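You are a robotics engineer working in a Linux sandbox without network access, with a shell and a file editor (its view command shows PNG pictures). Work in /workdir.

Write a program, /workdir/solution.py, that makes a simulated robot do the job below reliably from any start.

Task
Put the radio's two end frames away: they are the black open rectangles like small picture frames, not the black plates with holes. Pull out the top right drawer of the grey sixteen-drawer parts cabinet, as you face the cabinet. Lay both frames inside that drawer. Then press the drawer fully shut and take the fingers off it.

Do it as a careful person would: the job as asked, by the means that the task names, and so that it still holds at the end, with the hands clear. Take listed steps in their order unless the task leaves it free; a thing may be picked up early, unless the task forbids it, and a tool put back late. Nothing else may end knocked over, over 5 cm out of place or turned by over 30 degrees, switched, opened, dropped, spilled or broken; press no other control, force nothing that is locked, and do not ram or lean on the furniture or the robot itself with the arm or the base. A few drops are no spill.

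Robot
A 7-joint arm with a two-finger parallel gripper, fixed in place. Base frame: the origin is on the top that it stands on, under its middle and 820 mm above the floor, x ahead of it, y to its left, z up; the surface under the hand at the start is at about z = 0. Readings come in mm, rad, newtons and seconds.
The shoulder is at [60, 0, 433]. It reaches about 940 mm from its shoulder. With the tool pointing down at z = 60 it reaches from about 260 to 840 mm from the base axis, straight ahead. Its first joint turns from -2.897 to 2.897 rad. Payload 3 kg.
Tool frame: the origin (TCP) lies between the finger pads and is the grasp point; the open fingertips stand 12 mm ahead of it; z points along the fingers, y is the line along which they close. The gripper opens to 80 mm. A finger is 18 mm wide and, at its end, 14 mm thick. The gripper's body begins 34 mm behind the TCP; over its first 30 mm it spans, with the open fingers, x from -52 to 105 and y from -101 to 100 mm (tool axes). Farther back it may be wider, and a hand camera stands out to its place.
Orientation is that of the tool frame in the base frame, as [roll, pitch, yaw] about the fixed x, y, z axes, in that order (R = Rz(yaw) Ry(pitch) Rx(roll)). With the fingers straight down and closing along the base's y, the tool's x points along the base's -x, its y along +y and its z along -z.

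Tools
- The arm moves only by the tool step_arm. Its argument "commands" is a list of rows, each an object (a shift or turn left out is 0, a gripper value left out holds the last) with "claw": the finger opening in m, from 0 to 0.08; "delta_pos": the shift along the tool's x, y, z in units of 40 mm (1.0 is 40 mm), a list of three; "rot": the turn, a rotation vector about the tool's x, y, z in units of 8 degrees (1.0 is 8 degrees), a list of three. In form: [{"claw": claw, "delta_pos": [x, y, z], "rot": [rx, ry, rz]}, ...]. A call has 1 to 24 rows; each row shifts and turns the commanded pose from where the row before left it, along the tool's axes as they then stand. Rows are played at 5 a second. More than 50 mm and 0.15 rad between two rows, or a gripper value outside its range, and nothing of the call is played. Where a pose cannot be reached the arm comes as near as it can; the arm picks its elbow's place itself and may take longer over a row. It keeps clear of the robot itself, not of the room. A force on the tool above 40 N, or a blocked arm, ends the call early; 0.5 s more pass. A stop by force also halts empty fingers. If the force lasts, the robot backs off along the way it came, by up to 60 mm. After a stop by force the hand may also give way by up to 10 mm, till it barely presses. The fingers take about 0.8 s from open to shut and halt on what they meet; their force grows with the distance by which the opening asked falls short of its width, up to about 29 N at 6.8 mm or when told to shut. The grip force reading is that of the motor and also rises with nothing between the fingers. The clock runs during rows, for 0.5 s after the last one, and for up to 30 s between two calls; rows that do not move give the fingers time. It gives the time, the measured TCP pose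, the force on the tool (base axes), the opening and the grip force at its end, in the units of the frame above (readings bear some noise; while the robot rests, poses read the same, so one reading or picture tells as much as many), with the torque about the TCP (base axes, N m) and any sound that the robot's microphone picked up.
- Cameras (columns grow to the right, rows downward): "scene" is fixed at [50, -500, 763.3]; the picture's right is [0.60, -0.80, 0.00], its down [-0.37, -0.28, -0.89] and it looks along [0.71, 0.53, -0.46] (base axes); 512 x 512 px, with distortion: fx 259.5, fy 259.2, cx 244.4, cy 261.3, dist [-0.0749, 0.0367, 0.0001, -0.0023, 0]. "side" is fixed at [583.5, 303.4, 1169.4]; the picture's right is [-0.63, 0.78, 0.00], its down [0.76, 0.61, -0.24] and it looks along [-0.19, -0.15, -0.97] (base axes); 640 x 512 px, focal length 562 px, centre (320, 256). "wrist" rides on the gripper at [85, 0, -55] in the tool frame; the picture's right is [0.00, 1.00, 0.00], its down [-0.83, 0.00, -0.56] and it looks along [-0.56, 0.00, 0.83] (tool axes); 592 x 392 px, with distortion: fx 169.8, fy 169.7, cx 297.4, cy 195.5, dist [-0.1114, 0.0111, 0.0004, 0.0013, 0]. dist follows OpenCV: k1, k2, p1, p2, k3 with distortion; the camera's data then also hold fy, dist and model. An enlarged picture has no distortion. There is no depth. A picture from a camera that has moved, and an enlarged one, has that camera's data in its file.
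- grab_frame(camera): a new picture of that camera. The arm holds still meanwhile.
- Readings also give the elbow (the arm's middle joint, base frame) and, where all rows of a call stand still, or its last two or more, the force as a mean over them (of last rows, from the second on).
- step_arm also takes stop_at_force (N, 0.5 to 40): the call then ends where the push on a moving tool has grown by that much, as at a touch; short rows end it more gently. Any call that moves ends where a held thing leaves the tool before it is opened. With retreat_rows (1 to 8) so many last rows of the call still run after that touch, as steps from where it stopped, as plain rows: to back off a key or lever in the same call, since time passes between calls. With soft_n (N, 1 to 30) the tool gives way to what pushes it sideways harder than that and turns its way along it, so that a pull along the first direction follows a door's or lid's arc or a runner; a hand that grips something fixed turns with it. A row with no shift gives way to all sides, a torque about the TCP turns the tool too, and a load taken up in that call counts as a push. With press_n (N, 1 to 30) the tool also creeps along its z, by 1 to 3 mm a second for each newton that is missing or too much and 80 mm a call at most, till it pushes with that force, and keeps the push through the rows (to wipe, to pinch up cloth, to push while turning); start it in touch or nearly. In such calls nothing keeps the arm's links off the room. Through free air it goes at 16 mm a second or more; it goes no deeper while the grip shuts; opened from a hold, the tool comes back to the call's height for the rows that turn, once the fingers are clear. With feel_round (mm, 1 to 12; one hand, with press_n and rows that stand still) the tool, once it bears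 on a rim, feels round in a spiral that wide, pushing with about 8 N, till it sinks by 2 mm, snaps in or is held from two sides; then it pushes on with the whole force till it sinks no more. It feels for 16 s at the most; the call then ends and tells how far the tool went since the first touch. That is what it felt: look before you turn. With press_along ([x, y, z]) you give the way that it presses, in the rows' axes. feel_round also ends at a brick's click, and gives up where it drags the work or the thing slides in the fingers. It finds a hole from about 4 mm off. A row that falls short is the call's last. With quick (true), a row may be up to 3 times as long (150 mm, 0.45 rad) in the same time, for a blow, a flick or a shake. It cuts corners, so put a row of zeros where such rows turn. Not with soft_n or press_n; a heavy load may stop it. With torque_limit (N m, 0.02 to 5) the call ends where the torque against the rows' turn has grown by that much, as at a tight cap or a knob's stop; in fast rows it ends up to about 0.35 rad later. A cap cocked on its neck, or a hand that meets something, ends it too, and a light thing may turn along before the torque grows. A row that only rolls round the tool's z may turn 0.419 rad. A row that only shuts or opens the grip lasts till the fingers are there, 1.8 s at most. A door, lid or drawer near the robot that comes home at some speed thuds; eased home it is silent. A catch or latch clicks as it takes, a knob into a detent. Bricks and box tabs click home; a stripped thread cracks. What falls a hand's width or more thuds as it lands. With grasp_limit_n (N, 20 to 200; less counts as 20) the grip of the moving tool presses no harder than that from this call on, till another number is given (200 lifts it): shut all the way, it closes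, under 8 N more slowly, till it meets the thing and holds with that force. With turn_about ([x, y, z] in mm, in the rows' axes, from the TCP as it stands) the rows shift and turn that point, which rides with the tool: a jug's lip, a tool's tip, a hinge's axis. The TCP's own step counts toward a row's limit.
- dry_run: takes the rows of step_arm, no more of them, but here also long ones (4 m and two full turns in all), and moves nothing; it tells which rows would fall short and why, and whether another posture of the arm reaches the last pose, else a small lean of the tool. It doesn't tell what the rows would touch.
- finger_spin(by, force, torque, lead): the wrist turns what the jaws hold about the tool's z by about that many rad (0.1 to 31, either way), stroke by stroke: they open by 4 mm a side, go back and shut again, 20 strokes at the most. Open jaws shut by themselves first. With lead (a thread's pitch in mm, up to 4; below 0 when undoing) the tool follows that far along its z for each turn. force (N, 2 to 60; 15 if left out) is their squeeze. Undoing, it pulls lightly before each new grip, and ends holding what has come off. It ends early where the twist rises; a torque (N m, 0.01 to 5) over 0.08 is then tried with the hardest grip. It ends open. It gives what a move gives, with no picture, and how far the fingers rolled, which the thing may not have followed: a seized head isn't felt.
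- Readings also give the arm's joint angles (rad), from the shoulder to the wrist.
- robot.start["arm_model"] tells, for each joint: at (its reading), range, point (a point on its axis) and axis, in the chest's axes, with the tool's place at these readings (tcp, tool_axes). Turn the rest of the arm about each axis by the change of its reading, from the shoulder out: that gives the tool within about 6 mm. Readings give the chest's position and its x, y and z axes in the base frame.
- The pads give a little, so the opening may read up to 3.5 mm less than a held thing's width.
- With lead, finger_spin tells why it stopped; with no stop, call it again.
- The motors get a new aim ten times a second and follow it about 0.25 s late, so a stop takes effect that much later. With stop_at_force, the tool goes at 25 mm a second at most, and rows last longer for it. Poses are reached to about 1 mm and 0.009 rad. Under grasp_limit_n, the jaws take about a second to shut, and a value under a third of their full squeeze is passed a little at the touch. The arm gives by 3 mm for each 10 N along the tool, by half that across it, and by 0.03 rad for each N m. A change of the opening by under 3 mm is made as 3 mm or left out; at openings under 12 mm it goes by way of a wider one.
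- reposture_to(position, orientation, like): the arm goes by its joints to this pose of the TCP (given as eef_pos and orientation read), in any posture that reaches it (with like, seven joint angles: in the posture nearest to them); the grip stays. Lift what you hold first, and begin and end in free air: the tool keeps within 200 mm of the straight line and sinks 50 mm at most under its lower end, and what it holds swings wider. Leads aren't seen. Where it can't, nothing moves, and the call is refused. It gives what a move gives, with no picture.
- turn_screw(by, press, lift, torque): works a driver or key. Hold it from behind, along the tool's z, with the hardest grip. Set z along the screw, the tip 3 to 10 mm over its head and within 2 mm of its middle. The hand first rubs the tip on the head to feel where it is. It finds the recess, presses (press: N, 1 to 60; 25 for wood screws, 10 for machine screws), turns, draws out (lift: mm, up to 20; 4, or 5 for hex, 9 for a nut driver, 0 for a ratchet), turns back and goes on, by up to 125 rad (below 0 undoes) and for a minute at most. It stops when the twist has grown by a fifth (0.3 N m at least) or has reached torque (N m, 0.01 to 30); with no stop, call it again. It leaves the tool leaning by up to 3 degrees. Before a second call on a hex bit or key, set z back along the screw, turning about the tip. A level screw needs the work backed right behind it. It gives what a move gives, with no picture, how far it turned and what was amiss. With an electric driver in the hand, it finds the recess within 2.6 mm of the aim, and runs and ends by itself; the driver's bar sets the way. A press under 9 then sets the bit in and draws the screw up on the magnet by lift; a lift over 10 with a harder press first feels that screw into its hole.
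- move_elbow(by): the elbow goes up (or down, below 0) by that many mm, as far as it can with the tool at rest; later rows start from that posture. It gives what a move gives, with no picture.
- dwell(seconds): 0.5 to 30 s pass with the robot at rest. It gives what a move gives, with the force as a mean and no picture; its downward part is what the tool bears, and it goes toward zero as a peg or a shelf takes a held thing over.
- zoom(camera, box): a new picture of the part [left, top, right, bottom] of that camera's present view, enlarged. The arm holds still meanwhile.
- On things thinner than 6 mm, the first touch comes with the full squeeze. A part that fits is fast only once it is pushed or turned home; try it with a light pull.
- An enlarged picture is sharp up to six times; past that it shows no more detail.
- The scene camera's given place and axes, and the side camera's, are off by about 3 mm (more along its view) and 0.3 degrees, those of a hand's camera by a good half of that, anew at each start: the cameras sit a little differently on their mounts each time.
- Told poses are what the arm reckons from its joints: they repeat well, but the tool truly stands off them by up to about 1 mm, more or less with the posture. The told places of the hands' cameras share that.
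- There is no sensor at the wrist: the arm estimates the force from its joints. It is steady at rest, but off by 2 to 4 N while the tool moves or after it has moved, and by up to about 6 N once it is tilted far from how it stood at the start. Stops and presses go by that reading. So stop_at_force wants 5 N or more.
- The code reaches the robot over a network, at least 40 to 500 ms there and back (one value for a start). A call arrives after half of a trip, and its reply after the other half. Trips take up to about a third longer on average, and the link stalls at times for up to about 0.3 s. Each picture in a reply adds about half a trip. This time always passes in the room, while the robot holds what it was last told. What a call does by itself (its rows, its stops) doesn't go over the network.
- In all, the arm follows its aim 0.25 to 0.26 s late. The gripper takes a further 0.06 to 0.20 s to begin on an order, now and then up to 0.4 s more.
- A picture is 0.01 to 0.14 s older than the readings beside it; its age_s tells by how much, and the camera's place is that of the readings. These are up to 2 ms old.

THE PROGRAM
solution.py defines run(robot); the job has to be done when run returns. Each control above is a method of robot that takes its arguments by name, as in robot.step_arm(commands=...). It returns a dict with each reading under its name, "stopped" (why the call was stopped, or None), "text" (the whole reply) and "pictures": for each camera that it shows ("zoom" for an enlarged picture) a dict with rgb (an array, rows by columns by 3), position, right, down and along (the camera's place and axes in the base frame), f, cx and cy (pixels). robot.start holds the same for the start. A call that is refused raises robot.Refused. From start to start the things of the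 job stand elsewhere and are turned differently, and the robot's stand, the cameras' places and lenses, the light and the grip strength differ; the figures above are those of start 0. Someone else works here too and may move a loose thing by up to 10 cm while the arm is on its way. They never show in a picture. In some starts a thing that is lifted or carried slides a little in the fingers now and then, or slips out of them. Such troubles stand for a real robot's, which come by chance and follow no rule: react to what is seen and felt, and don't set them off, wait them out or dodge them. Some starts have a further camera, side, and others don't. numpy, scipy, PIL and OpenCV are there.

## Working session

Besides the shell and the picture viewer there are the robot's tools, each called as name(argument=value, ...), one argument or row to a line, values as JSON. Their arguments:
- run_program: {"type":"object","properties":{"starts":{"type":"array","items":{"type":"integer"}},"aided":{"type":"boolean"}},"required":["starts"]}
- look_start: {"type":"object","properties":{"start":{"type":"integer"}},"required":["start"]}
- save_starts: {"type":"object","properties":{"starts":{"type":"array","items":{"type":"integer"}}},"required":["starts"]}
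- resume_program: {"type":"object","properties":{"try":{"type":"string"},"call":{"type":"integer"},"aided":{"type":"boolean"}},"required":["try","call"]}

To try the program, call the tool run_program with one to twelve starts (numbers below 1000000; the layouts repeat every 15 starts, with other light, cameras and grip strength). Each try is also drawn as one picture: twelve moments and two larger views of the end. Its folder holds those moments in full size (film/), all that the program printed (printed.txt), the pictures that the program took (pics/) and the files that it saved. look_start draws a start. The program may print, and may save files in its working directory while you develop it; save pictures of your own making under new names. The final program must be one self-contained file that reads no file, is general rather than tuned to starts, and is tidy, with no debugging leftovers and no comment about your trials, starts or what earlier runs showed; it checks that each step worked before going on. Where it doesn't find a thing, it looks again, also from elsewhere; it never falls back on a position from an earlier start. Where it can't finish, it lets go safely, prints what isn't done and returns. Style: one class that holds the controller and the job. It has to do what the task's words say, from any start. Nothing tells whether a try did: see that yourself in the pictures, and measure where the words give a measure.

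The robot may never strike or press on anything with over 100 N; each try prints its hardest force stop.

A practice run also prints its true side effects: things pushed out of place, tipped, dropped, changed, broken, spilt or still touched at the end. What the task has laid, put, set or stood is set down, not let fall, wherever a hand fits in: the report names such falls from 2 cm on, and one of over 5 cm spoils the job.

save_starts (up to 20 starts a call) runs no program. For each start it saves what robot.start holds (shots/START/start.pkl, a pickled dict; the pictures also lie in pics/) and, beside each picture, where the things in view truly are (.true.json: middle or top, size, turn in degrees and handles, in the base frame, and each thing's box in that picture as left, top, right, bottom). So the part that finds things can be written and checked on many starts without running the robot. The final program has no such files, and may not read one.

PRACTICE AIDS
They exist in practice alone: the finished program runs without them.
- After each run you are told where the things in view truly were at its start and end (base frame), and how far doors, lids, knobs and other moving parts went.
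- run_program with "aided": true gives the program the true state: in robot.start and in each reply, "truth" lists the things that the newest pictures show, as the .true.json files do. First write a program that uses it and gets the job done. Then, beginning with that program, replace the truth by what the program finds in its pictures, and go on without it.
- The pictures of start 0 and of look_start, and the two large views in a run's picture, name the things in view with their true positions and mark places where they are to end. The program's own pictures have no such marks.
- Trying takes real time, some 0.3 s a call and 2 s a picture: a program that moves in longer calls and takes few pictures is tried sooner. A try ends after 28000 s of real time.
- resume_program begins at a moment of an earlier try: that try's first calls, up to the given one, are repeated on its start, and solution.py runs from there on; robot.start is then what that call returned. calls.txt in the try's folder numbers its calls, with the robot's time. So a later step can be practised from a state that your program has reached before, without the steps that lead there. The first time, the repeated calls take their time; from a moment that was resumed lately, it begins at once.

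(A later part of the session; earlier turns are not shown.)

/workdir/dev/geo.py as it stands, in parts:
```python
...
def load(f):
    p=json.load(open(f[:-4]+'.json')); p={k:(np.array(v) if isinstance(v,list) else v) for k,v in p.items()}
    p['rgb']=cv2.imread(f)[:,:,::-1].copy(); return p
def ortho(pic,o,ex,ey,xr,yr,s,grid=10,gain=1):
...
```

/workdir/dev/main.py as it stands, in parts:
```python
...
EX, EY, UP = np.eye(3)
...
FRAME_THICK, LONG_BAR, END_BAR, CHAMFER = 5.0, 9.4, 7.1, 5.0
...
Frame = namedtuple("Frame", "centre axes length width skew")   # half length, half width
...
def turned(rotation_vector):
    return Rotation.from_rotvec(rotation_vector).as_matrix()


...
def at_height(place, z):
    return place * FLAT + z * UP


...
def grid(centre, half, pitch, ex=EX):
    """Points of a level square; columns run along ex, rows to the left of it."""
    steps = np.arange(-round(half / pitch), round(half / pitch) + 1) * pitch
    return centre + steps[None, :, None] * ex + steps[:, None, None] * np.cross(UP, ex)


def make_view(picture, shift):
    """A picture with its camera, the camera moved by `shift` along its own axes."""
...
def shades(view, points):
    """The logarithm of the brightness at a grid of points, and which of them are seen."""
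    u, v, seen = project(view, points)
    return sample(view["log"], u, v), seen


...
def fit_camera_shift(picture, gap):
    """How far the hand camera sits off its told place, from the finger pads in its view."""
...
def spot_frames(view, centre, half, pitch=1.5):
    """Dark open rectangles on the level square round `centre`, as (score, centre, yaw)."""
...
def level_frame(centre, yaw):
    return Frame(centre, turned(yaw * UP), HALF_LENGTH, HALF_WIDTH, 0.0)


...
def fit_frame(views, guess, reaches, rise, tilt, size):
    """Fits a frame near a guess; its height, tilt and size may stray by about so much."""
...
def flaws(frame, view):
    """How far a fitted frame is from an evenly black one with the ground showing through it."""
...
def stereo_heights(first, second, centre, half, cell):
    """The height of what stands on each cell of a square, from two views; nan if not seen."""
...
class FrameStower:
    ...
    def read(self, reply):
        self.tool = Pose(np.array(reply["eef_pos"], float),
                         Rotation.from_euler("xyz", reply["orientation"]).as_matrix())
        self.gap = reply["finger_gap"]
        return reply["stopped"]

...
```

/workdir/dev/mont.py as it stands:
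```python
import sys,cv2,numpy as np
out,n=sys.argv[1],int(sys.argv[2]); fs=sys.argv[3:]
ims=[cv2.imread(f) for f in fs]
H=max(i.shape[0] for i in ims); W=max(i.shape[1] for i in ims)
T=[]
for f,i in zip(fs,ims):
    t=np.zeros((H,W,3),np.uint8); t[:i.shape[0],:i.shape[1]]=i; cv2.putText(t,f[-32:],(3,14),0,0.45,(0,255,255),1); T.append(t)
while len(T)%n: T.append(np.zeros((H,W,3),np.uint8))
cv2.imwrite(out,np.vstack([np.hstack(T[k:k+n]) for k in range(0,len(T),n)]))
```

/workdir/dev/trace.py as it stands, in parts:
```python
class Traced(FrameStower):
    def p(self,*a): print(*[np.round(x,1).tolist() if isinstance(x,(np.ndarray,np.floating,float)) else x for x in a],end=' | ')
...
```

View /workdir/dev/m.png

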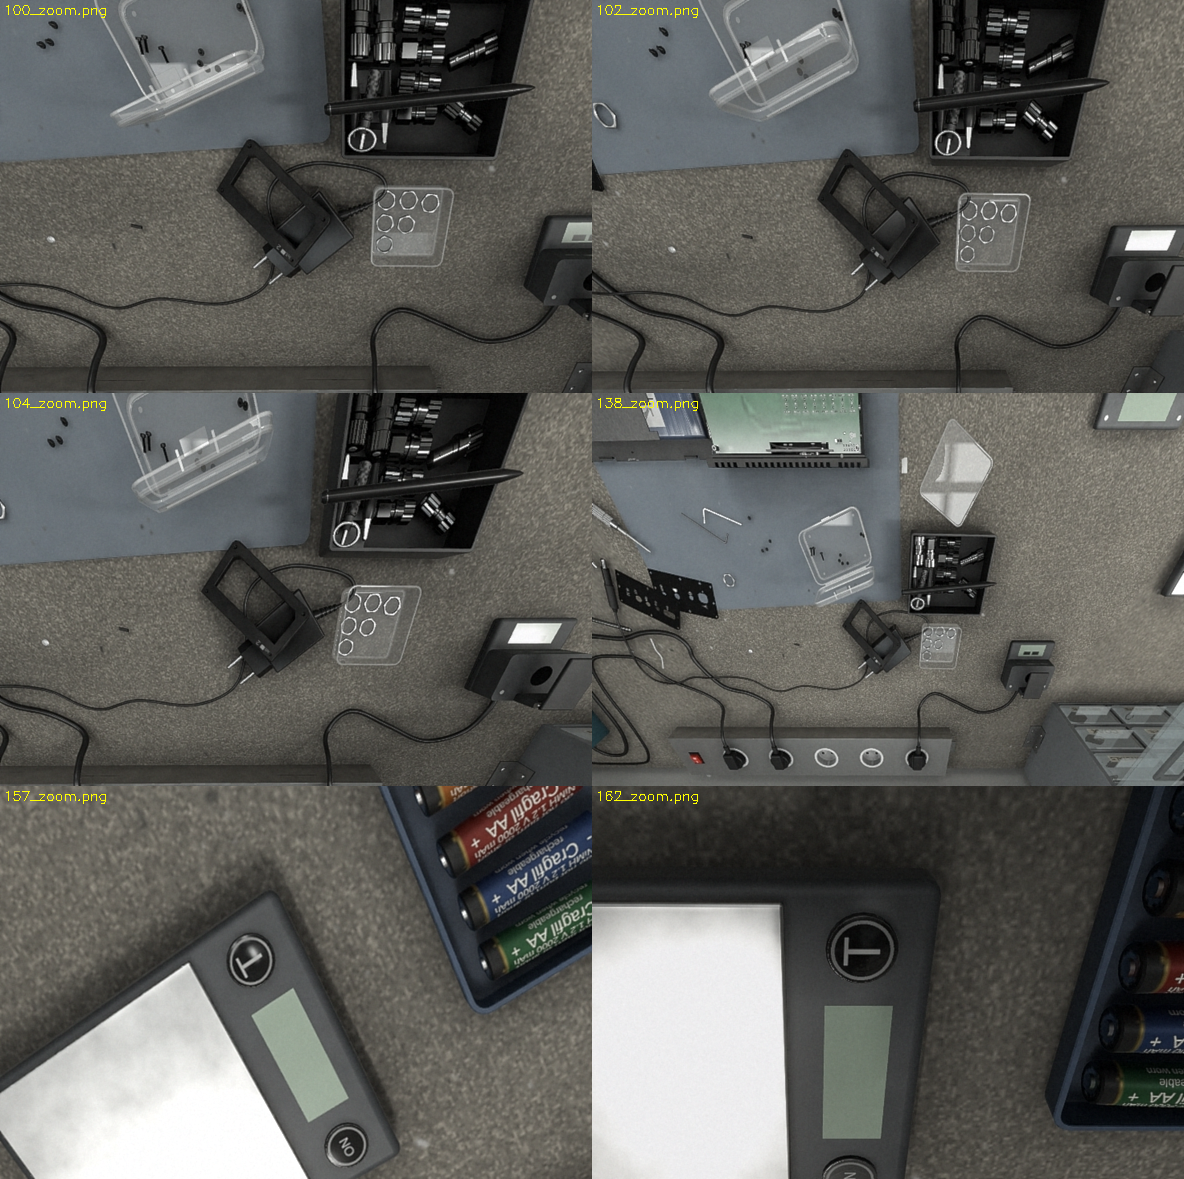

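```bash
cd /workdir; for d in runs/0{07,08,09,10,11,12,13,14,15,16,17,18}_*; do echo "$d $(grep -o -E 'STOP [0-9.]+ \[[^]]*\][^|]{0,45}|SLID' $d/printed.txt | tr '\n' ';' | cut -c1-330)"; done; cat dev/ld.py; cat runs/018_start9/printed.txt runs/018_start10/printed.txt
```

```text
runs/007_start0 
runs/007_start22 
runs/007_start29 
runs/008_start0 
runs/008_start1 
runs/008_start2 
runs/008_start3 
runs/008_start4 
runs/008_start5 
runs/009_start1 
runs/010_start1 
runs/011_start1 
runs/012_start1 
runs/013_start2 
runs/014_start1 
runs/015_start1 
runs/015_start16 
runs/015_start31 
runs/015_start6 
runs/015_start7 
runs/015_start8 
runs/016_start8 
runs/017_start8 
runs/018_start1 STOP 144.7 [405, 340, 108] stopped in row 11: the held thing left the t;
runs/018_start10 
runs/018_start7 
runs/018_start9 
import pickle,glob,numpy as np
def logs(pat='../runs/006_start*/log.pkl'):
    for f in sorted(glob.glob(pat)):
        L=pickle.load(open(f,'rb')); L['name']=f.split('/')[2]
        dr=[t for t in L['truth'] if t['name']=='top right parts cabinet drawer'][0]
        n=np.array(dr['axis']); n/=np.linalg.norm(n); h=(np.array(dr['handles'][0])+np.array(dr['centre'])+83*n)/2
        L['cab']=np.array([*(h-10*n)[:2],np.arctan2(n[1],n[0])%(2*np.pi)])
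        yield L

pick [588, -39, 3] c17 w7 8.7 | hand 1.00 0.1 0.6  | z 261.8 | dark 2176 | 
pick [437, -156, 4] c1 w11 None | 
pick [436, -146, 4] c1 w11 None | 
pick [437, -166, 5] c1 w11 8.8 | hand 0.88 0.4 0.4  | z 256.9 | dark 2272 | 
pick [384, 233, 6] c0 w11 8.1 | hand 0.88 -0.1 1.4  | z 257.4 | dark 2218 | 
pick [388, 320, 5] c0 w11 7.7 | hand 1.00 0.2 2.1  | z 256.4 | dark 1891 | 
```

```bash
cd /workdir/dev; cat > t17.py <<'E'
from geo import load
from main import *
import sys
d='../runs/018_start1/pics/'
def V(n): return make_view(load(d+'%03d_zoom.png'%n),np.zeros(3))
for ns,place in (((100,102,104),[405,340,5]),((152,154,156),[-54,503,22]),((78,80,82),[453,162,5])):
    views=[V(n) for n in ns]; place=np.array(place,float)
    for h in (5,25,48):
        for sc,spot,yaw in spot_frames(views[2],at_height(place,h),170)[:3]:
            f,sh=fit_frame(views,level_frame(spot,yaw),(9,5,3,1.5),12,0.15,1)
            print(h,round(sc,2),np.round(spot),round(np.degrees(yaw)),'->',np.round(f.centre),'tilt %.0f share %.2f flaws %.2f'%(np.degrees(np.arccos(f.axes[2,2])),sh,flaws(f,views[2])),np.round(f[2:],1))
    print()
E
python t17.py
```

```text
5 0.6 [385. 280.   5.] 110 -> [386. 281.  24.] tilt 25 share 0.73 flaws 0.31 [42.8 23.7  1.9]
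5 0.5 [296. 299.   5.] 55 -> [295. 297.   2.] tilt 7 share 0.17 flaws 0.36 [43.4 21.3 -1.1]
5 0.49 [243. 302.   5.] 20 -> [245. 302.  13.] tilt 12 share 0.22 flaws 1.36 [42.5 23.  -0.3]
25 0.51 [389. 292.  25.] 85 -> [386. 285.  25.] tilt 23 share 0.71 flaws 0.31 [46.  23.7  1.9]
48 0.52 [388. 289.  48.] 85 -> [386. 285.  25.] tilt 23 share 0.70 flaws 0.31 [46.1 23.7  1.9]
48 0.47 [351. 284.  48.] 95 -> [345. 288.  28.] tilt 20 share 0.26 flaws 0.87 [42.5 24.7 -2.6]

5 0.75 [-73. 501.   5.] 135 -> [-71. 497.  13.] tilt 28 share 0.59 flaws 0.09 [41.4 23.3  0.4]
5 0.53 [-136.  434.    5.] 45 -> [-131.  435.    8.] tilt 10 share 0.44 flaws 0.54 [42.2 23.   2.9]
5 0.53 [-108.  406.    5.] 50 -> [-107.  405.   22.] tilt 16 share 0.43 flaws 0.32 [40.2 24.1  0.8]
25 0.63 [-69. 495.  25.] 135 -> [-68. 494.  21.] tilt 3 share 0.63 flaws 0.04 [44.  22.3  0.9]
25 0.55 [-120.  416.   25.] 135 -> [-117.  421.   15.] tilt 2 share 0.57 flaws 1.06 [42.5 23.6  4. ]
25 0.53 [-92. 388.  25.] 135 -> [-96. 386.  15.] tilt 2 share 0.62 flaws 0.58 [43.5 24.6 -4.7]
48 0.62 [-90. 388.  48.] 135 -> [-91. 390.  51.] tilt 9 share 0.38 flaws 0.66 [41.2 25.6  0.4]
48 0.61 [-117.  415.   48.] 135 -> [-120.  413.   38.] tilt 9 share 0.38 flaws 0.60 [41.1 26.2 -1.1]
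48 0.52 [-57. 484.  48.] 140 -> [-59. 486.  21.] tilt 3 share 0.66 flaws 0.04 [45.4 22.3  0.9]

5 1.0 [445. 147.   5.] 135 -> [443. 149.   5.] tilt 1 share 1.00 flaws 0.00 [43.1 23.9  2. ]
5 0.5 [343. 168.   5.] 140 -> [346. 173.  14.] tilt 33 share 0.14 flaws 1.20 [43.5 22.9  5.8]
25 1.0 [439. 144.  25.] 135 -> [443. 149.   5.] tilt 1 share 1.00 flaws 0.00 [43.1 23.9  2. ]
25 0.54 [344. 165.  25.] 150 -> [343. 167.  25.] tilt 1 share 0.27 flaws 0.92 [43.8 21.5  0.4]
25 0.53 [331. 302.  25.] 155 -> [333. 303.  26.] tilt 2 share 0.16 flaws 1.06 [42.1 22.5 -0.1]
48 0.77 [333. 286.  48.] 145 -> [333. 291.  43.] tilt 7 share 0.22 flaws 0.71 [41.8 24.5 -5.1]
48 0.7 [438. 139.  48.] 140 -> [443. 149.   5.] tilt 1 share 1.00 flaws 0.00 [43.1 23.9  2. ]
48 0.53 [351. 257.  48.] 100 -> [349. 268.  33.] tilt 14 share 0.14 flaws 0.73 [42.5 23.4  0.1]
```

```bash
cd /workdir/dev; cat > ds.py <<'E'
"""inspect triples from saved runs -> candidates with labels"""
from geo import load
from main import *
import glob,json,re,os,pickle,sys
from multiprocessing import Pool
def truth_frames(start):
    T=json.load(open(f'../shots/{start%15}/pics/000_scene.true.json')); T=T if isinstance(T,list) else T.get('things',T)
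    out=[np.array(t['centre']) for t in T if t['name']=='end frame']
    for cam in ('wrist','side'):
        f=f'../shots/{start%15}/pics/000_{cam}.true.json'
        if os.path.exists(f):
            T=json.load(open(f)); T=T if isinstance(T,list) else T.get('things',T)
            out+=[np.array(t['centre']) for t in T if t['name']=='end frame']
    return out
def triples(d):
    fs=sorted(glob.glob(d+'/pics/*_zoom.json'),key=lambda f:int(os.path.basename(f).split('_')[0])); J=[json.load(open(f)) for f in fs]; out=[]
    for k in range(len(fs)-2):
        P=np.array([J[k+i]['position'] for i in range(3)])
        a,b=P[1]-P[0],P[2]-P[1]
        if abs(np.linalg.norm(a)-45)<5 and abs(np.linalg.norm(b)-60)<5 and np.ptp(P[:,2])<3:
            close=fs[k+3][:-5]+'.png' if k+3<len(fs) and np.linalg.norm(np.array(J[k+3]['position'])-P[2])<1 else None
            out.append(([f[:-5]+'.png' for f in fs[k:k+3]],close))
    return out
def work(a):
    d,(fs,close)=a
    views=[make_view(load(f),np.zeros(3)) for f in fs]; v=views[2]
    place=v['eye']+v['axes'][2]*(5-v['eye'][2])/v['axes'][2][2]
    out=[]
    for h in (5,25,48):
        for sc,spot,yaw in spot_frames(v,at_height(place,h),200)[:4]:
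            f,sh=fit_frame(views,level_frame(spot,yaw),(9,5,3,1.5),12,0.15,1)
            if sh>0.35: out.append((d,fs,close,sc,tuple(f),sh))
    return out
if __name__=='__main__':
    jobs=[(d,t) for d in sorted(glob.glob(sys.argv[1])) for t in triples(d)]
    print(len(jobs))
    with Pool(os.cpu_count()) as p: R=sum(p.map(work,jobs),[])
    pickle.dump(R,open(sys.argv[2],'wb')); print(len(R))
E
nproc; OMP_NUM_THREADS=1 OPENBLAS_NUM_THREADS=1 python ds.py '../runs/01*' ds1.pkl; head -c 900 ../shots/1/pics/000_scene.true.json
```

```text
2
48
153
{"time_s": 0.0, "things": [{"name": "top right parts cabinet drawer", "centre": [247.0, 693.0, 248.0], "handles": [[189.0, 634.0, 263.0]], "moves": "slides", "axis": [-0.71, -0.71, 0.0], "now": 0.0, "shut_open": [0.0, 125.0], "box": [139, 182, 154, 197]}, {"name": "end frame", "centre": [441.0, 150.0, 4.0], "size": [86.0, 48.0, 5.0], "yaw": -42.0, "tilt": 0, "foot_top_z": [2.0, 7.0], "box": [207, 282, 229, 298]}, {"name": "top right parts cabinet drawer inside", "top": [249.0, 694.0, 231.0], "size": [83.0, 145.0], "yaw": -45.0}, {"name": "end frame", "centre": [467.0, 369.0, 3.0], "size": [84.0, 44.0, 5.0], "yaw": 133.0, "tilt": 0, "foot_top_z": [0.0, 5.0], "box": [206, 249, 224, 261]}]}
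```

```bash
cd /workdir/dev; cat > t18.py <<'E'
from geo import load
from main import *
from ds import truth_frames
import pickle,sys
R=pickle.load(open(sys.argv[1],'rb'))
def feats(f,view):
    def sh(xs,ys):
        x,y=np.meshgrid(xs,ys); return shades(view,f.centre+np.dstack([x,y,0*x])@f.axes.T)[0].ravel()
    along,both=np.linspace(-36,36,16),np.array([-1,1])
    bars=np.r_[sh(along,both*(f.width-4)),sh(both*(f.length-END_BAR/2),along/2.2)]
    inside=sh(along*0.75,both*5+f.skew); out=np.r_[sh(along,both*(f.width+7)),sh(both*(f.length+7),along/2.2)]
    b=np.median(bars); g=np.median(view['log'])
    return np.round([g-b,np.percentile(bars,90)-b,np.median(inside)-g,np.percentile(inside,75)-b,np.percentile(out,60)-b],2)
seen=set()
rows=[]
for d,fs,close,sc,f,share in R:
    f=Frame(*f); key=(fs[0],tuple(np.round(f.centre[:2]/12)))
    if key in seen: continue
    seen.add(key)
    st=int(d.split('start')[1]); T=truth_frames(st); dist=min(np.linalg.norm((t-f.centre)[:2]) for t in T)
    v=make_view(load(fs[2]),np.zeros(3))
    rows.append((dist<8,share,d[8:],fs[2][-12:-9],np.round(f.centre).astype(int),round(np.degrees(np.arccos(f.axes[2,2]))),round(flaws(f,v),2),feats(f,v)))
for r in sorted(rows,key=lambda r:(r[0],-r[1])):
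    if r[1]>0.45 and not(r[0] and r[1]>0.93 and r[7][0]>0.8): print('T' if r[0] else '-','%.2f'%r[1],*r[2:])
F=np.array([r[7] for r in rows if r[0]]); print(len(F),F.min(0),np.median(F,0),F.max(0))
E
python t18.py ds1.pkl
```

```text
- 1.00 017_start8 065 [448 154   9] 0 0.0 [0.78 0.12 0.02 0.81 0.82]
- 0.95 017_start8 090 [451 156   9] 1 0.0 [0.76 0.1  0.02 0.79 0.79]
- 0.72 015_start31 076 [547  60   6] 3 1.65 [ 1.44  0.09 -1.39  0.08  1.57]
- 0.71 018_start1 104 [386 285  25] 23 0.31 [ 0.9   0.11 -0.51  0.52  0.76]
- 0.70 018_start1 135 [385 282  25] 26 0.33 [ 0.9   0.14 -0.58  0.47  0.7 ]
- 0.69 018_start1 104 [386 282  23] 23 0.3 [ 0.86  0.15 -0.5   0.54  0.78]
- 0.66 015_start6 040 [545  60   5] 3 1.62 [ 1.41  0.06 -1.37  0.07  1.51]
- 0.66 018_start1 112 [-64 491  20] 5 0.09 [0.12 0.16 0.41 0.57 0.15]
- 0.65 018_start1 264 [-64 491  21] 3 0.1 [0.09 0.14 0.42 0.54 0.1 ]
- 0.64 018_start1 209 [-68 494  22] 2 0.06 [0.16 0.19 0.39 0.59 0.16]
- 0.64 018_start1 112 [-67 494  20] 2 0.05 [0.14 0.19 0.4  0.59 0.13]
- 0.64 018_start1 284 [-70 497  22] 3 0.05 [0.25 0.27 0.41 0.67 0.24]
- 0.64 018_start1 335 [-68 494  21] 2 0.05 [0.19 0.21 0.42 0.62 0.2 ]
- 0.63 018_start1 322 [-68 495  20] 2 0.05 [0.18 0.22 0.42 0.62 0.19]
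- 0.63 018_start1 145 [386 275  20] 26 0.56 [ 0.83  0.64 -0.57  0.36  0.71]
- 0.63 018_start1 156 [-70 497  20] 3 0.05 [0.19 0.21 0.43 0.63 0.19]
- 0.63 018_start10 045 [475 128   8] 2 1.55 [ 1.37  0.11 -1.32  0.09  1.49]
- 0.62 018_start1 222 [-70 497  21] 2 0.06 [0.17 0.2  0.42 0.61 0.16]
- 0.62 018_start9 080 [ 431 -295    2] 3 1.57 [ 1.38  0.11 -1.34  0.08  1.47]
- 0.62 018_start1 196 [-70 497  21] 3 0.06 [0.19 0.22 0.42 0.63 0.19]
- 0.62 018_start1 310 [-72 498  21] 5 0.05 [0.13 0.16 0.41 0.56 0.14]
- 0.61 018_start1 170 [-70 497  21] 4 0.05 [0.21 0.24 0.41 0.63 0.21]
- 0.61 018_start1 297 [-69 495  13] 30 0.11 [0.16 0.19 0.44 0.62 0.13]
- 0.60 015_start1 076 [548  58   3] 3 1.57 [ 1.42  0.12 -1.41  0.12  1.5 ]
- 0.60 016_start8 123 [546  58   7] 2 1.6 [ 1.37  0.11 -1.35  0.1   1.45]
- 0.60 018_start1 235 [-70 497  20] 4 0.05 [0.19 0.22 0.41 0.63 0.19]
- 0.60 017_start8 065 [546  58   8] 3 1.57 [ 1.38  0.11 -1.35  0.09  1.46]
- 0.59 017_start8 040 [546  58   8] 3 1.61 [ 1.35  0.08 -1.34  0.1   1.42]
- 0.59 018_start1 082 [547  58   3] 2 1.39 [ 1.42  0.1  -1.39  0.32  1.5 ]
- 0.59 018_start1 183 [-69 496  12] 31 0.1 [0.16 0.22 0.44 0.61 0.14]
- 0.56 018_start1 145 [227 495   0] 14 0.59 [ 0.45  0.2  -0.15  0.66  0.15]
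- 0.56 018_start1 128 [226 493   7] 4 0.49 [ 0.48  0.36 -0.25  0.7   0.2 ]
- 0.55 015_start8 040 [545  58   8] 2 0.77 [ 1.35  0.07 -1.36  0.67  1.43]
- 0.55 018_start1 128 [230 486  10] 8 0.75 [ 1.    0.78 -0.23  1.22  0.74]
- 0.54 017_start8 090 [546  58   8] 3 1.39 [ 1.36  0.09 -1.34  0.23  1.42]
- 0.53 018_start1 135 [281 286  38] 3 0.35 [ 1.73  1.55 -0.82  2.    1.39]
- 0.53 018_start1 250 [226 494   5] 8 0.41 [ 0.47  0.32 -0.24  0.71  0.23]
- 0.53 018_start1 128 [244 300  45] 12 0.85 [ 1.19  0.92 -1.1   0.91  0.94]
- 0.52 015_start31 041 [493 394   7] 3 0.36 [ 0.39  0.31 -0.13  0.33  0.24]
- 0.51 015_start16 074 [548  59   3] 5 1.37 [ 1.35  0.21 -1.35  0.09  1.41]
- 0.51 018_start1 145 [281 286  36] 4 0.33 [ 1.52  1.33 -0.93  1.7   1.17]
- 0.51 018_start1 250 [246 301  32] 20 1.09 [ 1.59  1.3  -1.1   0.91  1.37]
- 0.51 018_start1 128 [281 287  38] 7 1.16 [ 1.2   1.38 -0.95  0.87  0.62]
- 0.51 018_start1 135 [227 493   2] 11 0.56 [ 0.45  0.23 -0.23  0.68  0.17]
- 0.50 018_start1 048 [495 393   3] 4 0.39 [ 0.42  0.33 -0.14  0.3   0.29]
- 0.49 018_start1 250 [271 334  13] 10 0.19 [ 1.99  1.33 -1.06  1.02  1.67]
- 0.46 018_start1 128 [271 333  16] 11 0.23 [ 1.95  1.36 -1.08  0.99  1.63]
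- 0.46 018_start9 099 [374 -69  24] 1 1.4 [-0.07  0.57  0.65  0.6  -0.02]
- 0.45 015_start31 041 [497 380  40] 8 0.58 [ 0.32  0.23 -0.1   0.28  0.36]
T 1.00 015_start1 076 [444 149   4] 1 0.0 [0.77 0.14 0.04 0.83 0.8 ]
T 1.00 015_start31 076 [443 151   8] 2 0.0 [0.74 0.13 0.09 0.85 0.83]
T 1.00 015_start8 040 [442 149   9] 1 0.0 [0.78 0.1  0.03 0.81 0.81]
T 1.00 016_start8 123 [442 149   8] 1 0.0 [0.76 0.1  0.02 0.79 0.79]
T 1.00 017_start8 040 [442 149   9] 1 0.0 [0.76 0.11 0.03 0.81 0.8 ]
T 1.00 018_start1 082 [443 149   5] 1 0.0 [0.78 0.13 0.04 0.84 0.82]
T 1.00 018_start10 045 [371 219   9] 1 0.0 [0.72 0.13 0.06 0.8  0.81]
T 1.00 018_start9 080 [ 422 -157    3] 1 0.0 [0.74 0.11 0.05 0.8  0.79]
T 1.00 018_start9 099 [ 422 -157    2] 1 0.0 [0.75 0.11 0.05 0.81 0.8 ]
T 1.00 018_start9 118 [ 422 -157    3] 1 0.0 [0.74 0.1  0.05 0.79 0.79]
T 0.97 015_start6 040 [442 150   6] 1 0.0 [0.74 0.11 0.06 0.82 0.8 ]
T 0.89 015_start16 074 [445 150   0] 2 0.0 [0.76 0.12 0.05 0.82 0.83]
25 [ 0.72  0.1  -0.15  0.79  0.79] [0.83 0.12 0.03 0.84 0.82] [0.94 0.22 0.09 0.94 0.91]
```

```bash
cd /workdir/dev; cat > t19.py <<'E'
from geo import load
from main import *
from ds import truth_frames,triples
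import glob,os,json
for d in sorted(glob.glob('../runs/01[5-8]*')):
    st=int(d.split('start')[1]); T=truth_frames(st)
    fsall=sorted(glob.glob(d+'/pics/*_zoom.png'),key=lambda f:int(os.path.basename(f).split('_')[0]))
    if not fsall: continue
    shift,sh=fit_camera_shift(load(fsall[0]),80.1) if False else (None,None)
    # calibrate as the program does
    p=load(fsall[0]); shift,sh=fit_camera_shift(p,80.1)
    for fs,close in triples(d):
        if not close: continue
        k=fsall.index(close)
        if k+1>=len(fsall): continue
        hv=make_view(load(fsall[k+1]),shift)
        if hv['eye'][2]>150: continue
        views=[make_view(load(f),shift) for f in fs]; cl=make_view(load(close),shift)
        place=cl['eye']+cl['axes'][2]*(5-cl['eye'][2])/cl['axes'][2][2]
        sp=spot_frames(cl,place,60)
        if not sp: continue
        f,s=fit_frame(views,level_frame(*sp[0][1:]),(9,5,3,1.5),12,0.15,1)
        f,s=fit_frame(views+[cl],f,(3,1.5),5,0.1,1)
        t=min(T,key=lambda t:np.linalg.norm((t-f.centre)[:2]))
        if np.linalg.norm((t-f.centre)[:2])>15: continue
        h,_=fit_frame([hv],f,(4,2,1.5),0.2,0.005,0.1)
        j,sj=fit_frame([cl,hv],f,(4,2,1.5),5,0.005,1)
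        j2,sj2=fit_frame(views+[cl,hv],f,(4,2,1.5),5,0.1,1)
        h2,sh2=fit_frame([hv],f,(4,2,1.5),5,0.005,0.1)
        tl=lambda f:round(np.degrees(np.arccos(f.axes[2,2])),1)
        print(d[8:],'true',t[2]+2.5,'insp %.1f'%f.centre[2],np.round(f[2:4],1),tl(f),'joint %.1f'%j.centre[2],np.round(j[2:4],1),'%.2f'%sj,'all %.1f'%j2.centre[2],tl(j2),'hoversize %.1f'%h2.centre[2],np.round(shift,1),'dxy',np.round((h.centre-f.centre)[:2],1))
E
python t19.py
```

```text
(no output)
```

```bash
cd /workdir/dev; python - <<'E'
from ds import *
for d in ['../runs/018_start9']:
    print(triples(d))
    for f in sorted(glob.glob(d+'/pics/*zoom.json')): print(f[-13:],np.round(json.load(open(f))['position']))
E
```

```text
[(['../runs/018_start9/pics/041_zoom.png', '../runs/018_start9/pics/043_zoom.png', '../runs/018_start9/pics/045_zoom.png'], '../runs/018_start9/pics/046_zoom.png'), (['../runs/018_start9/pics/075_zoom.png', '../runs/018_start9/pics/078_zoom.png', '../runs/018_start9/pics/080_zoom.png'], '../runs/018_start9/pics/081_zoom.png'), (['../runs/018_start9/pics/095_zoom.png', '../runs/018_start9/pics/097_zoom.png', '../runs/018_start9/pics/099_zoom.png'], '../runs/018_start9/pics/100_zoom.png'), (['../runs/018_start9/pics/113_zoom.png', '../runs/018_start9/pics/115_zoom.png', '../runs/018_start9/pics/118_zoom.png'], '../runs/018_start9/pics/119_zoom.png')]
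004_zoom.json [254. 194. 531.]
005_zoom.json [254. 194. 531.]
009_zoom.json [333.  23. 532.]
013_zoom.json [ 84. 272. 531.]
018_zoom.json [409. 447. 406.]
020_zoom.json [409. 352. 371.]
036_zoom.json [476. 363. 399.]
041_zoom.json [490.  27. 285.]
043_zoom.json [535.  27. 285.]
045_zoom.json [535. -33. 285.]
046_zoom.json [534. -33. 284.]
052_zoom.json [666. -71. 134.]
061_zoom.json [503.  99. 164.]
070_zoom.json [478. 361. 401.]
075_zoom.json [339. -92. 285.]
078_zoom.json [ 381. -109.  285.]
080_zoom.json [ 357. -165.  285.]
081_zoom.json [ 357. -165.  285.]
086_zoom.json [ 442. -242.  134.]
095_zoom.json [338. -91. 285.]
097_zoom.json [ 380. -109.  284.]
099_zoom.json [ 356. -164.  285.]
100_zoom.json [ 356. -164.  285.]
105_zoom.json [ 440. -232.  134.]
113_zoom.json [340. -91. 285.]
115_zoom.json [ 381. -109.  285.]
118_zoom.json [ 357. -164.  284.]
119_zoom.json [ 357. -164.  284.]
124_zoom.json [ 442. -251.  135.]
132_zoom.json [432. 186. 164.]
140_zoom.json [474. 363. 400.]
```

```bash
cd /workdir/dev; sed -i 's/sp=spot_frames(cl,place,60)/sp=[s for s in spot_frames(views[2],place,170) if np.linalg.norm(s[1]-place)<40]/' t19.py; python t19.py
```

```text
(no output)
```

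```bash
cd /workdir/dev; cat ../runs/018_start9/pics/046_zoom.json; python - <<'E'
from ds import *
fs,close=triples('../runs/018_start9')[1]
cl=make_view(load(close),np.zeros(3)); print(cl['eye']+cl['axes'][2]*(5-cl['eye'][2])/cl['axes'][2][2], truth_frames(9))
E
```

```text
{"position": [534.5, -32.6, 284.5], "right": [0.0012, 1.0, 0.0011], "down": [0.8261, -0.0016, 0.5635], "along": [0.5635, 0.0002, -0.8261], "f": 755.4, "cx": 209.7, "cy": 511.1, "age_s": 0.096}[ 532.61213258 -238.62822064    5.        ] [array([ 418., -156.,    4.]), array([603.,  -3.,   3.]), array([ 418., -156.,    4.]), array([603.,  -3.,   3.]), array([ 418., -156.,    4.]), array([603.,  -3.,   3.])]
```

```bash
cd /workdir/dev; cat >> ds.py <<'E'
E
python - <<'E'
s=open('ds.py').read()
s=s.replace("def work(a):","""def mid(v,z=5):
    h,w=v['grey'].shape; r=np.array([(w/2-v['centre'][0])/v['f'],(h/2-v['centre'][1])/v['f'],1])@v['axes']
    return v['eye']+r*(z-v['eye'][2])/r[2]
def work(a):""").replace("place=v['eye']+v['axes'][2]*(5-v['eye'][2])/v['axes'][2][2]","place=mid(v)")
open('ds.py','w').write(s)
s=open('t19.py').read()
s=s.replace("truth_frames,triples","truth_frames,triples,mid").replace("place=cl['eye']+cl['axes'][2]*(5-cl['eye'][2])/cl['axes'][2][2]","place=mid(cl)")
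open('t19.py','w').write(s)
E
python t19.py
```

```text
015_start1 true 5.5 insp 3.2 [42.2 22.3] 0.5 joint 3.9 [42.2 22.2] 1.00 all 3.7 0.2 hoversize 3.2 [ 0.8 -1.1 -2.1] dxy [0.1 0.4]
015_start1 true 6.5 insp 5.4 [43.1 23.9] 0.9 joint 6.0 [43.  23.8] 1.00 all 6.0 0.1 hoversize 5.4 [ 0.8 -1.1 -2.1] dxy [-0.5 -0.1]
015_start16 true 5.5 insp 4.5 [42.1 22.3] 0.8 joint 4.2 [42.1 22.2] 0.94 all 3.8 0.6 hoversize 4.2 [ 1.  -1.2 -0.3] dxy [ 0.  -0.4]
015_start16 true 6.5 insp 5.0 [43.1 23.9] 0.1 joint 5.9 [43.  23.7] 1.00 all 5.8 0.2 hoversize 5.3 [ 1.  -1.2 -0.3] dxy [-0.5 -0.2]
015_start31 true 5.5 insp 5.4 [42.  22.2] 0.9 joint 3.7 [42.3 22.3] 1.00 all 4.4 2.6 hoversize 4.9 [-1.3 -1.   1.5] dxy [-1.   0.6]
015_start31 true 6.5 insp 5.9 [43.1 23.9] 1.3 joint 5.3 [43.1 23.9] 1.00 all 5.8 0.1 hoversize 5.6 [-1.3 -1.   1.5] dxy [0.  0.2]
015_start6 true 6.5 insp 6.6 [42.9 23.8] 0.7 joint 7.4 [42.8 23.6] 1.00 all 7.1 0.3 hoversize 5.4 [-1.1 -0.6  0. ] dxy [-0.5 -0.2]
015_start6 true 7.5 insp 6.1 [42.3 22.2] 3.1 joint 6.5 [42.2 22.1] 0.88 all 6.0 3.5 hoversize 6.1 [-1.1 -0.6  0. ] dxy [-0.8 -0.8]
015_start8 true 6.5 insp 6.2 [43.  23.9] 0.8 joint 5.1 [43.2 23.9] 1.00 all 5.7 0.1 hoversize 5.8 [ 0.6 -0.8  2.8] dxy [0.4 0.1]
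015_start8 true 7.5 insp 6.4 [42.3 22.2] 3.0 joint 5.7 [42.4 22.2] 0.94 all 5.8 2.8 hoversize 6.3 [ 0.6 -0.8  2.8] dxy [-0.5 -0.1]
016_start8 true 7.5 insp 6.6 [42.3 22.2] 3.0 joint 6.9 [42.2 22.1] 0.94 all 6.4 2.8 hoversize 6.5 [ 0.6 -0.8  2.8] dxy [-0.1  0.3]
016_start8 true 7.5 insp 6.9 [42.2 22.2] 2.9 joint 6.9 [42.2 22.1] 0.94 all 6.7 2.8 hoversize 6.9 [ 0.6 -0.8  2.8] dxy [-0.2 -0.1]
016_start8 true 7.5 insp 6.1 [42.4 22.2] 3.1 joint 6.5 [42.2 22.2] 0.95 all 6.2 2.8 hoversize 6.6 [ 0.6 -0.8  2.8] dxy [-0.   0.3]
016_start8 true 6.5 insp 5.4 [43.1 23.9] 0.5 joint 5.0 [43.1 23.8] 1.00 all 5.6 0.3 hoversize 5.1 [ 0.6 -0.8  2.8] dxy [-0.2 -0. ]
017_start8 true 6.5 insp 6.0 [43.  23.8] 0.6 joint 4.8 [43.2 23.9] 1.00 all 5.3 0.3 hoversize 5.7 [ 0.6 -0.8  2.8] dxy [ 0.6 -0. ]
017_start8 true 6.5 insp 6.2 [43.  23.8] 0.0 joint 5.4 [43.1 23.8] 1.00 all 5.7 0.2 hoversize 6.1 [ 0.6 -0.8  2.8] dxy [0.  0.4]
017_start8 true 6.5 insp 6.6 [43.  23.8] 1.1 joint 5.2 [43.2 23.8] 0.94 all 5.6 0.7 hoversize 6.3 [ 0.6 -0.8  2.8] dxy [-0.1  0.7]
017_start8 true 7.5 insp 6.7 [42.2 22.2] 3.0 joint 6.6 [42.2 22.2] 0.96 all 6.4 2.7 hoversize 6.7 [ 0.6 -0.8  2.8] dxy [-0.2 -0.3]
018_start1 true 5.5 insp 5.0 [42.  22.1] 0.5 joint 4.1 [42.2 22.1] 1.00 all 4.2 0.1 hoversize 4.8 [ 0.8 -1.1 -2.2] dxy [-0.4  0.5]
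018_start1 true 6.5 insp 5.8 [43.  23.9] 0.8 joint 5.3 [43.1 23.8] 1.00 all 5.6 0.2 hoversize 5.3 [ 0.8 -1.1 -2.2] dxy [ 0.1 -0.2]
018_start10 true 6.5 insp 5.9 [43.  23.9] 0.8 joint 6.1 [43.  23.8] 1.00 all 6.2 0.3 hoversize 5.5 [-0.1 -1.3  3. ] dxy [-0.3  0.2]
018_start10 true 5.5 insp 4.8 [42.1 22.2] 0.3 joint 4.1 [42.2 22.2] 0.99 all 4.3 0.0 hoversize 4.5 [-0.1 -1.3  3. ] dxy [-0.4 -0.3]
018_start9 true 5.5 insp 3.5 [42.2 22.2] 0.4 joint 3.2 [42.2 22.2] 0.98 all 3.7 0.2 hoversize 3.4 [-1.7 -1.7 -3. ] dxy [0.  0.4]
018_start9 true 6.5 insp 4.7 [43.2 24. ] 1.1 joint 4.9 [43.2 23.9] 1.00 all 5.1 0.4 hoversize 4.7 [-1.7 -1.7 -3. ] dxy [-0.2  0.3]
018_start9 true 6.5 insp 4.2 [43.2 23.9] 0.6 joint 5.1 [43.1 23.8] 1.00 all 5.2 0.4 hoversize 4.7 [-1.7 -1.7 -3. ] dxy [-0.5  0.4]
018_start9 true 6.5 insp 5.0 [43.1 23.9] 0.6 joint 4.9 [43.2 23.9] 1.00 all 5.2 0.5 hoversize 5.3 [-1.7 -1.7 -3. ] dxy [-0.1 -0. ]
```

```bash
cd /workdir; sed -n '83,128p' runs/018_start9/calls.txt | tr '\n' ';'; python dev/mont.py dev/m.png 2 runs/018_start9/pics/086_zoom.png runs/018_start9/pics/124_zoom.png; grep -n "lid" runs/018_start10/printed.txt; ls runs/018_start10/film
```

```text
83 143.4 s step_arm;84 144.8 s step_arm;85 145.0 s zoom;86 146.2 s step_arm;87 148.9 s step_arm;88 150.8 s step_arm;89 152.7 s step_arm;90 154.2 s step_arm;91 158.0 s step_arm;92 158.2 s zoom;93 159.6 s step_arm;94 159.8 s zoom;95 161.1 s step_arm;96 161.3 s zoom;97 163.6 s zoom;98 164.8 s step_arm;99 168.7 s step_arm;100 170.1 s step_arm;101 170.3 s zoom;102 171.5 s step_arm;103 174.2 s step_arm;104 176.1 s step_arm;105 177.4 s step_arm;106 179.3 s step_arm;107 183.3 s step_arm;108 183.5 s zoom;109 187.1 s step_arm;110 189.2 s step_arm;111 190.3 s step_arm;112 192.2 s step_arm;113 193.4 s step_arm;114 194.5 s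 step_arm;115 194.7 s zoom;116 196.1 s step_arm;117 197.7 s step_arm;118 199.2 s step_arm;119 200.3 s step_arm;120 205.8 s step_arm;121 207.2 s step_arm;122 210.0 s step_arm;123 211.1 s step_arm;124 213.2 s step_arm;125 214.3 s step_arm;126 215.6 s step_arm;127 217.2 s step_arm;00_0s.png
01_12s.png
02_33s.png
03_49s.png
04_62s.png
05_73s.png
06_84s.png
07_96s.png
08_110s.png
09_131s.png
10_150s.png
11_162s.png
```

```bash
cd /workdir/dev; python - <<'E'
from ds import *
d='../runs/018_start10'
c=np.array([177,763,0.]); R=turned(np.radians(225)*UP); c=c+R@[73,0,0]
for f in sorted(glob.glob(d+'/pics/*zoom.json'))[7:]:
    j=json.load(open(f)); print(f[-13:-10],np.round((np.array(j['position'])-c)@R),np.round(np.array(j['along'])@R,2),end=';')
E
python mont.py m.png 2 ../runs/018_start10/pics/045_zoom.png ../runs/018_start10/pics/05*_zoom.png ../runs/018_start10/pics/06*_zoom.png ../runs/018_start10/pics/07[5-9]_zoom.png
```

```text
041 [267. 476. 285.] [-0.56  0.09 -0.83];043 [223. 485. 285.] [-0.56  0.09 -0.83];045 [233. 543. 285.] [-0.56  0.09 -0.83];046 [233. 543. 285.] [-0.56  0.09 -0.83];052 [152. 607. 135.] [ 0.03 -0.56 -0.83];061 [144. 178. 165.] [-0.57 -0.   -0.82];070 [119.   1. 400.] [-0.57  0.   -0.82];074 [192. 445. 285.] [-0.56  0.03 -0.83];076 [147. 447. 286.] [-0.56  0.03 -0.83];078 [150. 507. 286.] [-0.56  0.03 -0.83];079 [150. 507. 286.] [-0.56  0.03 -0.83];084 [177. 455. 135.] [-0.56  0.05 -0.83];093 [153. 178. 164.] [-0.57  0.   -0.82];102 [120.   1. 399.] [-0.57  0.   -0.82];
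```

View /workdir/dev/m.png

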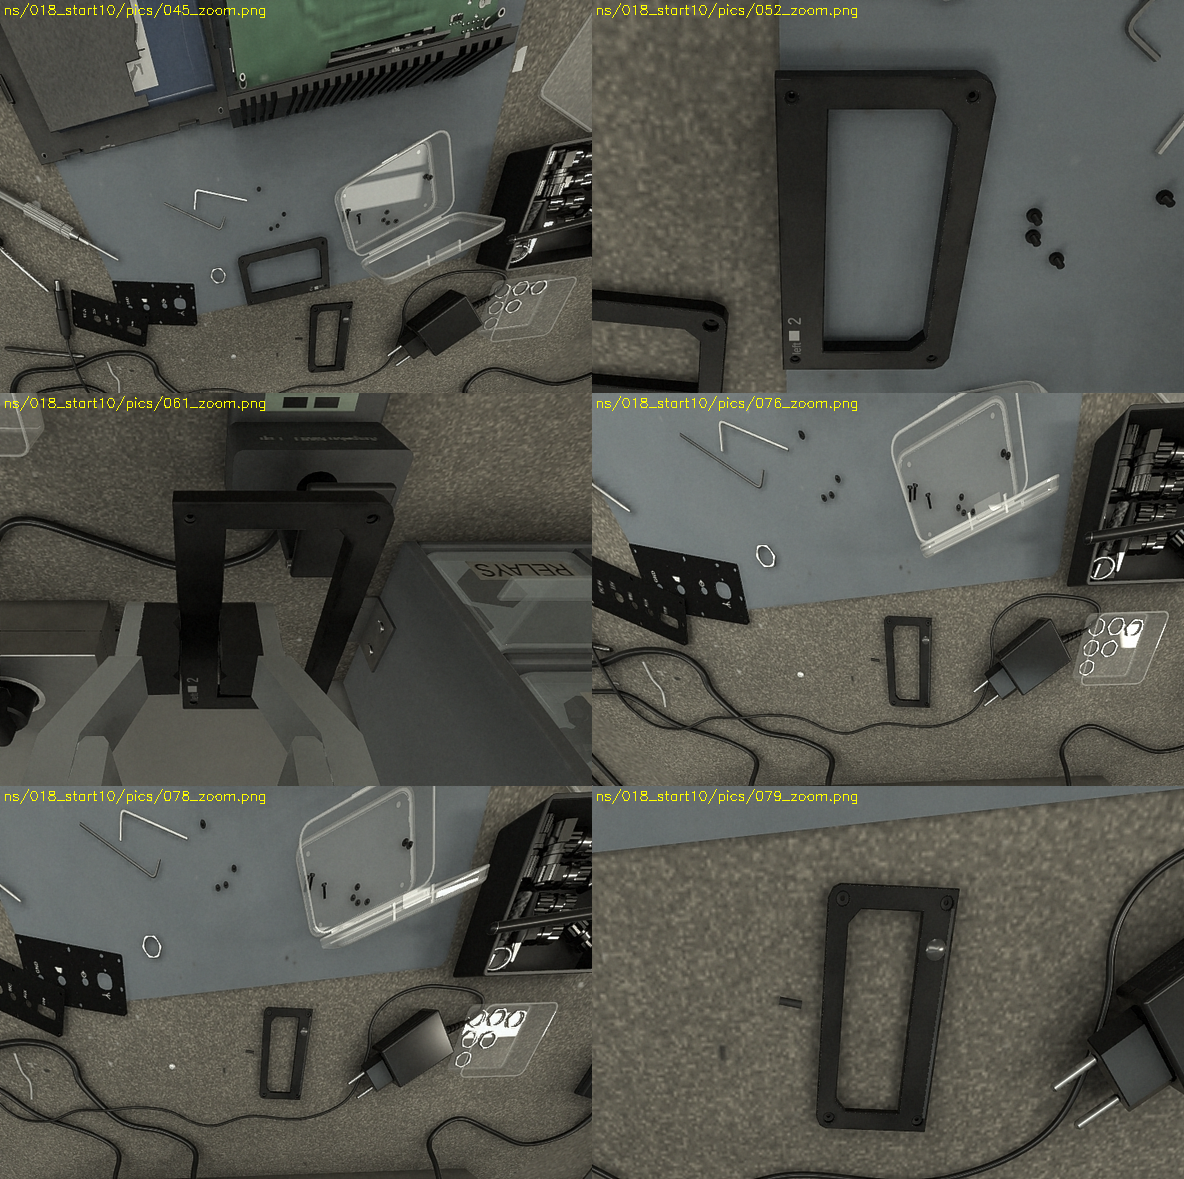

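```bash
cd /workdir/dev; cat > t20.py <<'E'
from ds import *
import sys
rows=[]
for d,k in (('../runs/018_start10',1),('../runs/018_start1',1),('../runs/018_start9',1)):
    fs,close=triples(d)[k]; views=[make_view(load(f),np.zeros(3)) for f in fs]
    c=mid(views[2],0)
    a=stereo_heights(views[0],views[1],c,140,2.0); b=stereo_heights(views[2],views[1],c,140,2.0)
    m=cv2.medianBlur(np.nan_to_num(np.fmin(a,b),nan=0),3)
    def col(h):
        im=cv2.applyColorMap(np.uint8(np.clip(np.nan_to_num(h,nan=0)*255/90,0,255)),cv2.COLORMAP_JET); im[np.isnan(h)]=0
        return cv2.resize(im,(282,282),interpolation=cv2.INTER_NEAREST)
    g=np.uint8(np.clip(np.exp(shades(views[1],grid(c+70*UP,140,1.0))[0])*1.5,0,255)); g=cv2.resize(cv2.cvtColor(g,cv2.COLOR_GRAY2BGR),(282,282))
    rows.append(np.hstack([g,col(a),col(b),col(m)]))
cv2.imwrite('m.png',np.vstack(rows))
E
python t20.py
```

```text
(no output)
```

View /workdir/dev/m.png

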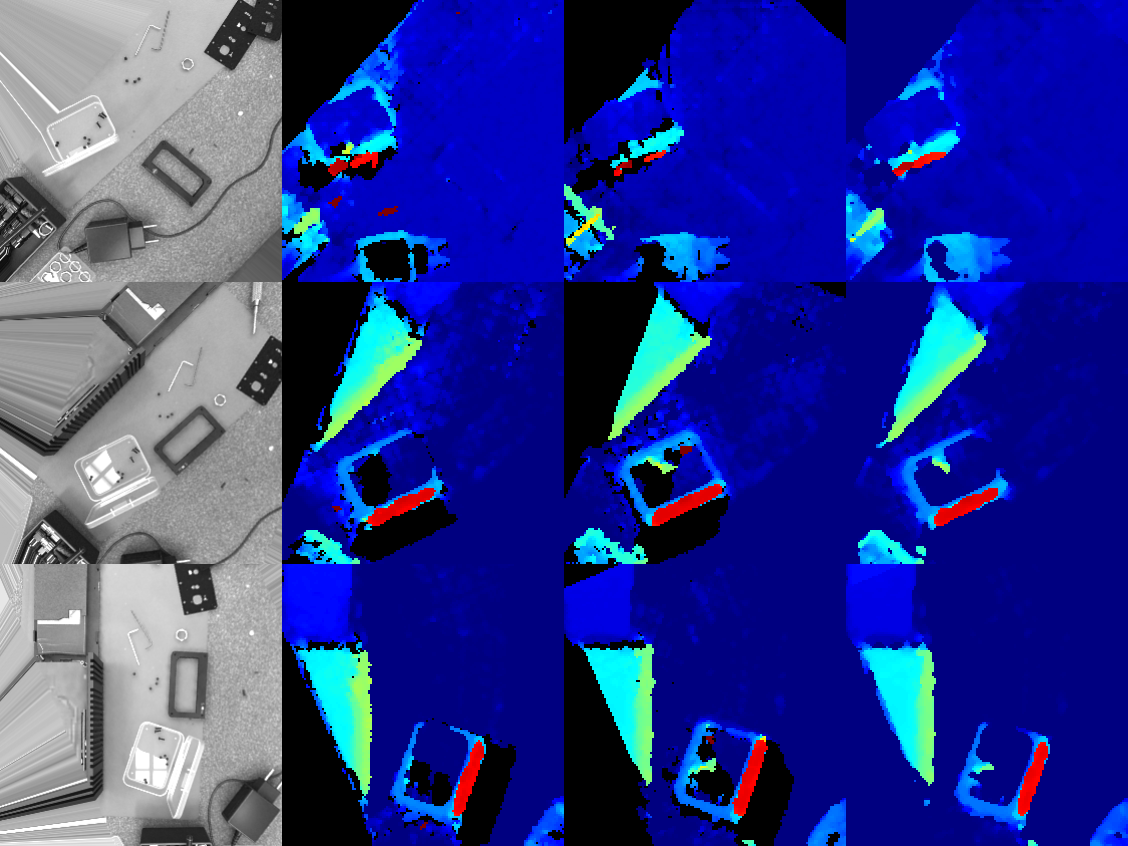

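```bash
cd /workdir/dev; python - <<'E'
from geo import *
ims=[]
for st in (0,8):
    p=load(f'../shots/{st}/pics/000_side.png') if st==8 else load('../runs/018_start9/pics/009_zoom.png')
    T=json.load(open(f'../shots/{9 if st==0 else st}/pics/000_scene.true.json'))['things'][0]
    n=np.array(T['axis']); n/=np.linalg.norm(n); o=np.array(T['centre'])*[1,1,0]+73*n; r=np.cross([0,0,1],n)
    ims.append(ortho(p,o,r,n,(-60,680),(-160,280),1.3,grid=50,gain=1.3))
cv2.imwrite('m.png',np.vstack(ims))
E
```

```text
(no output)
```

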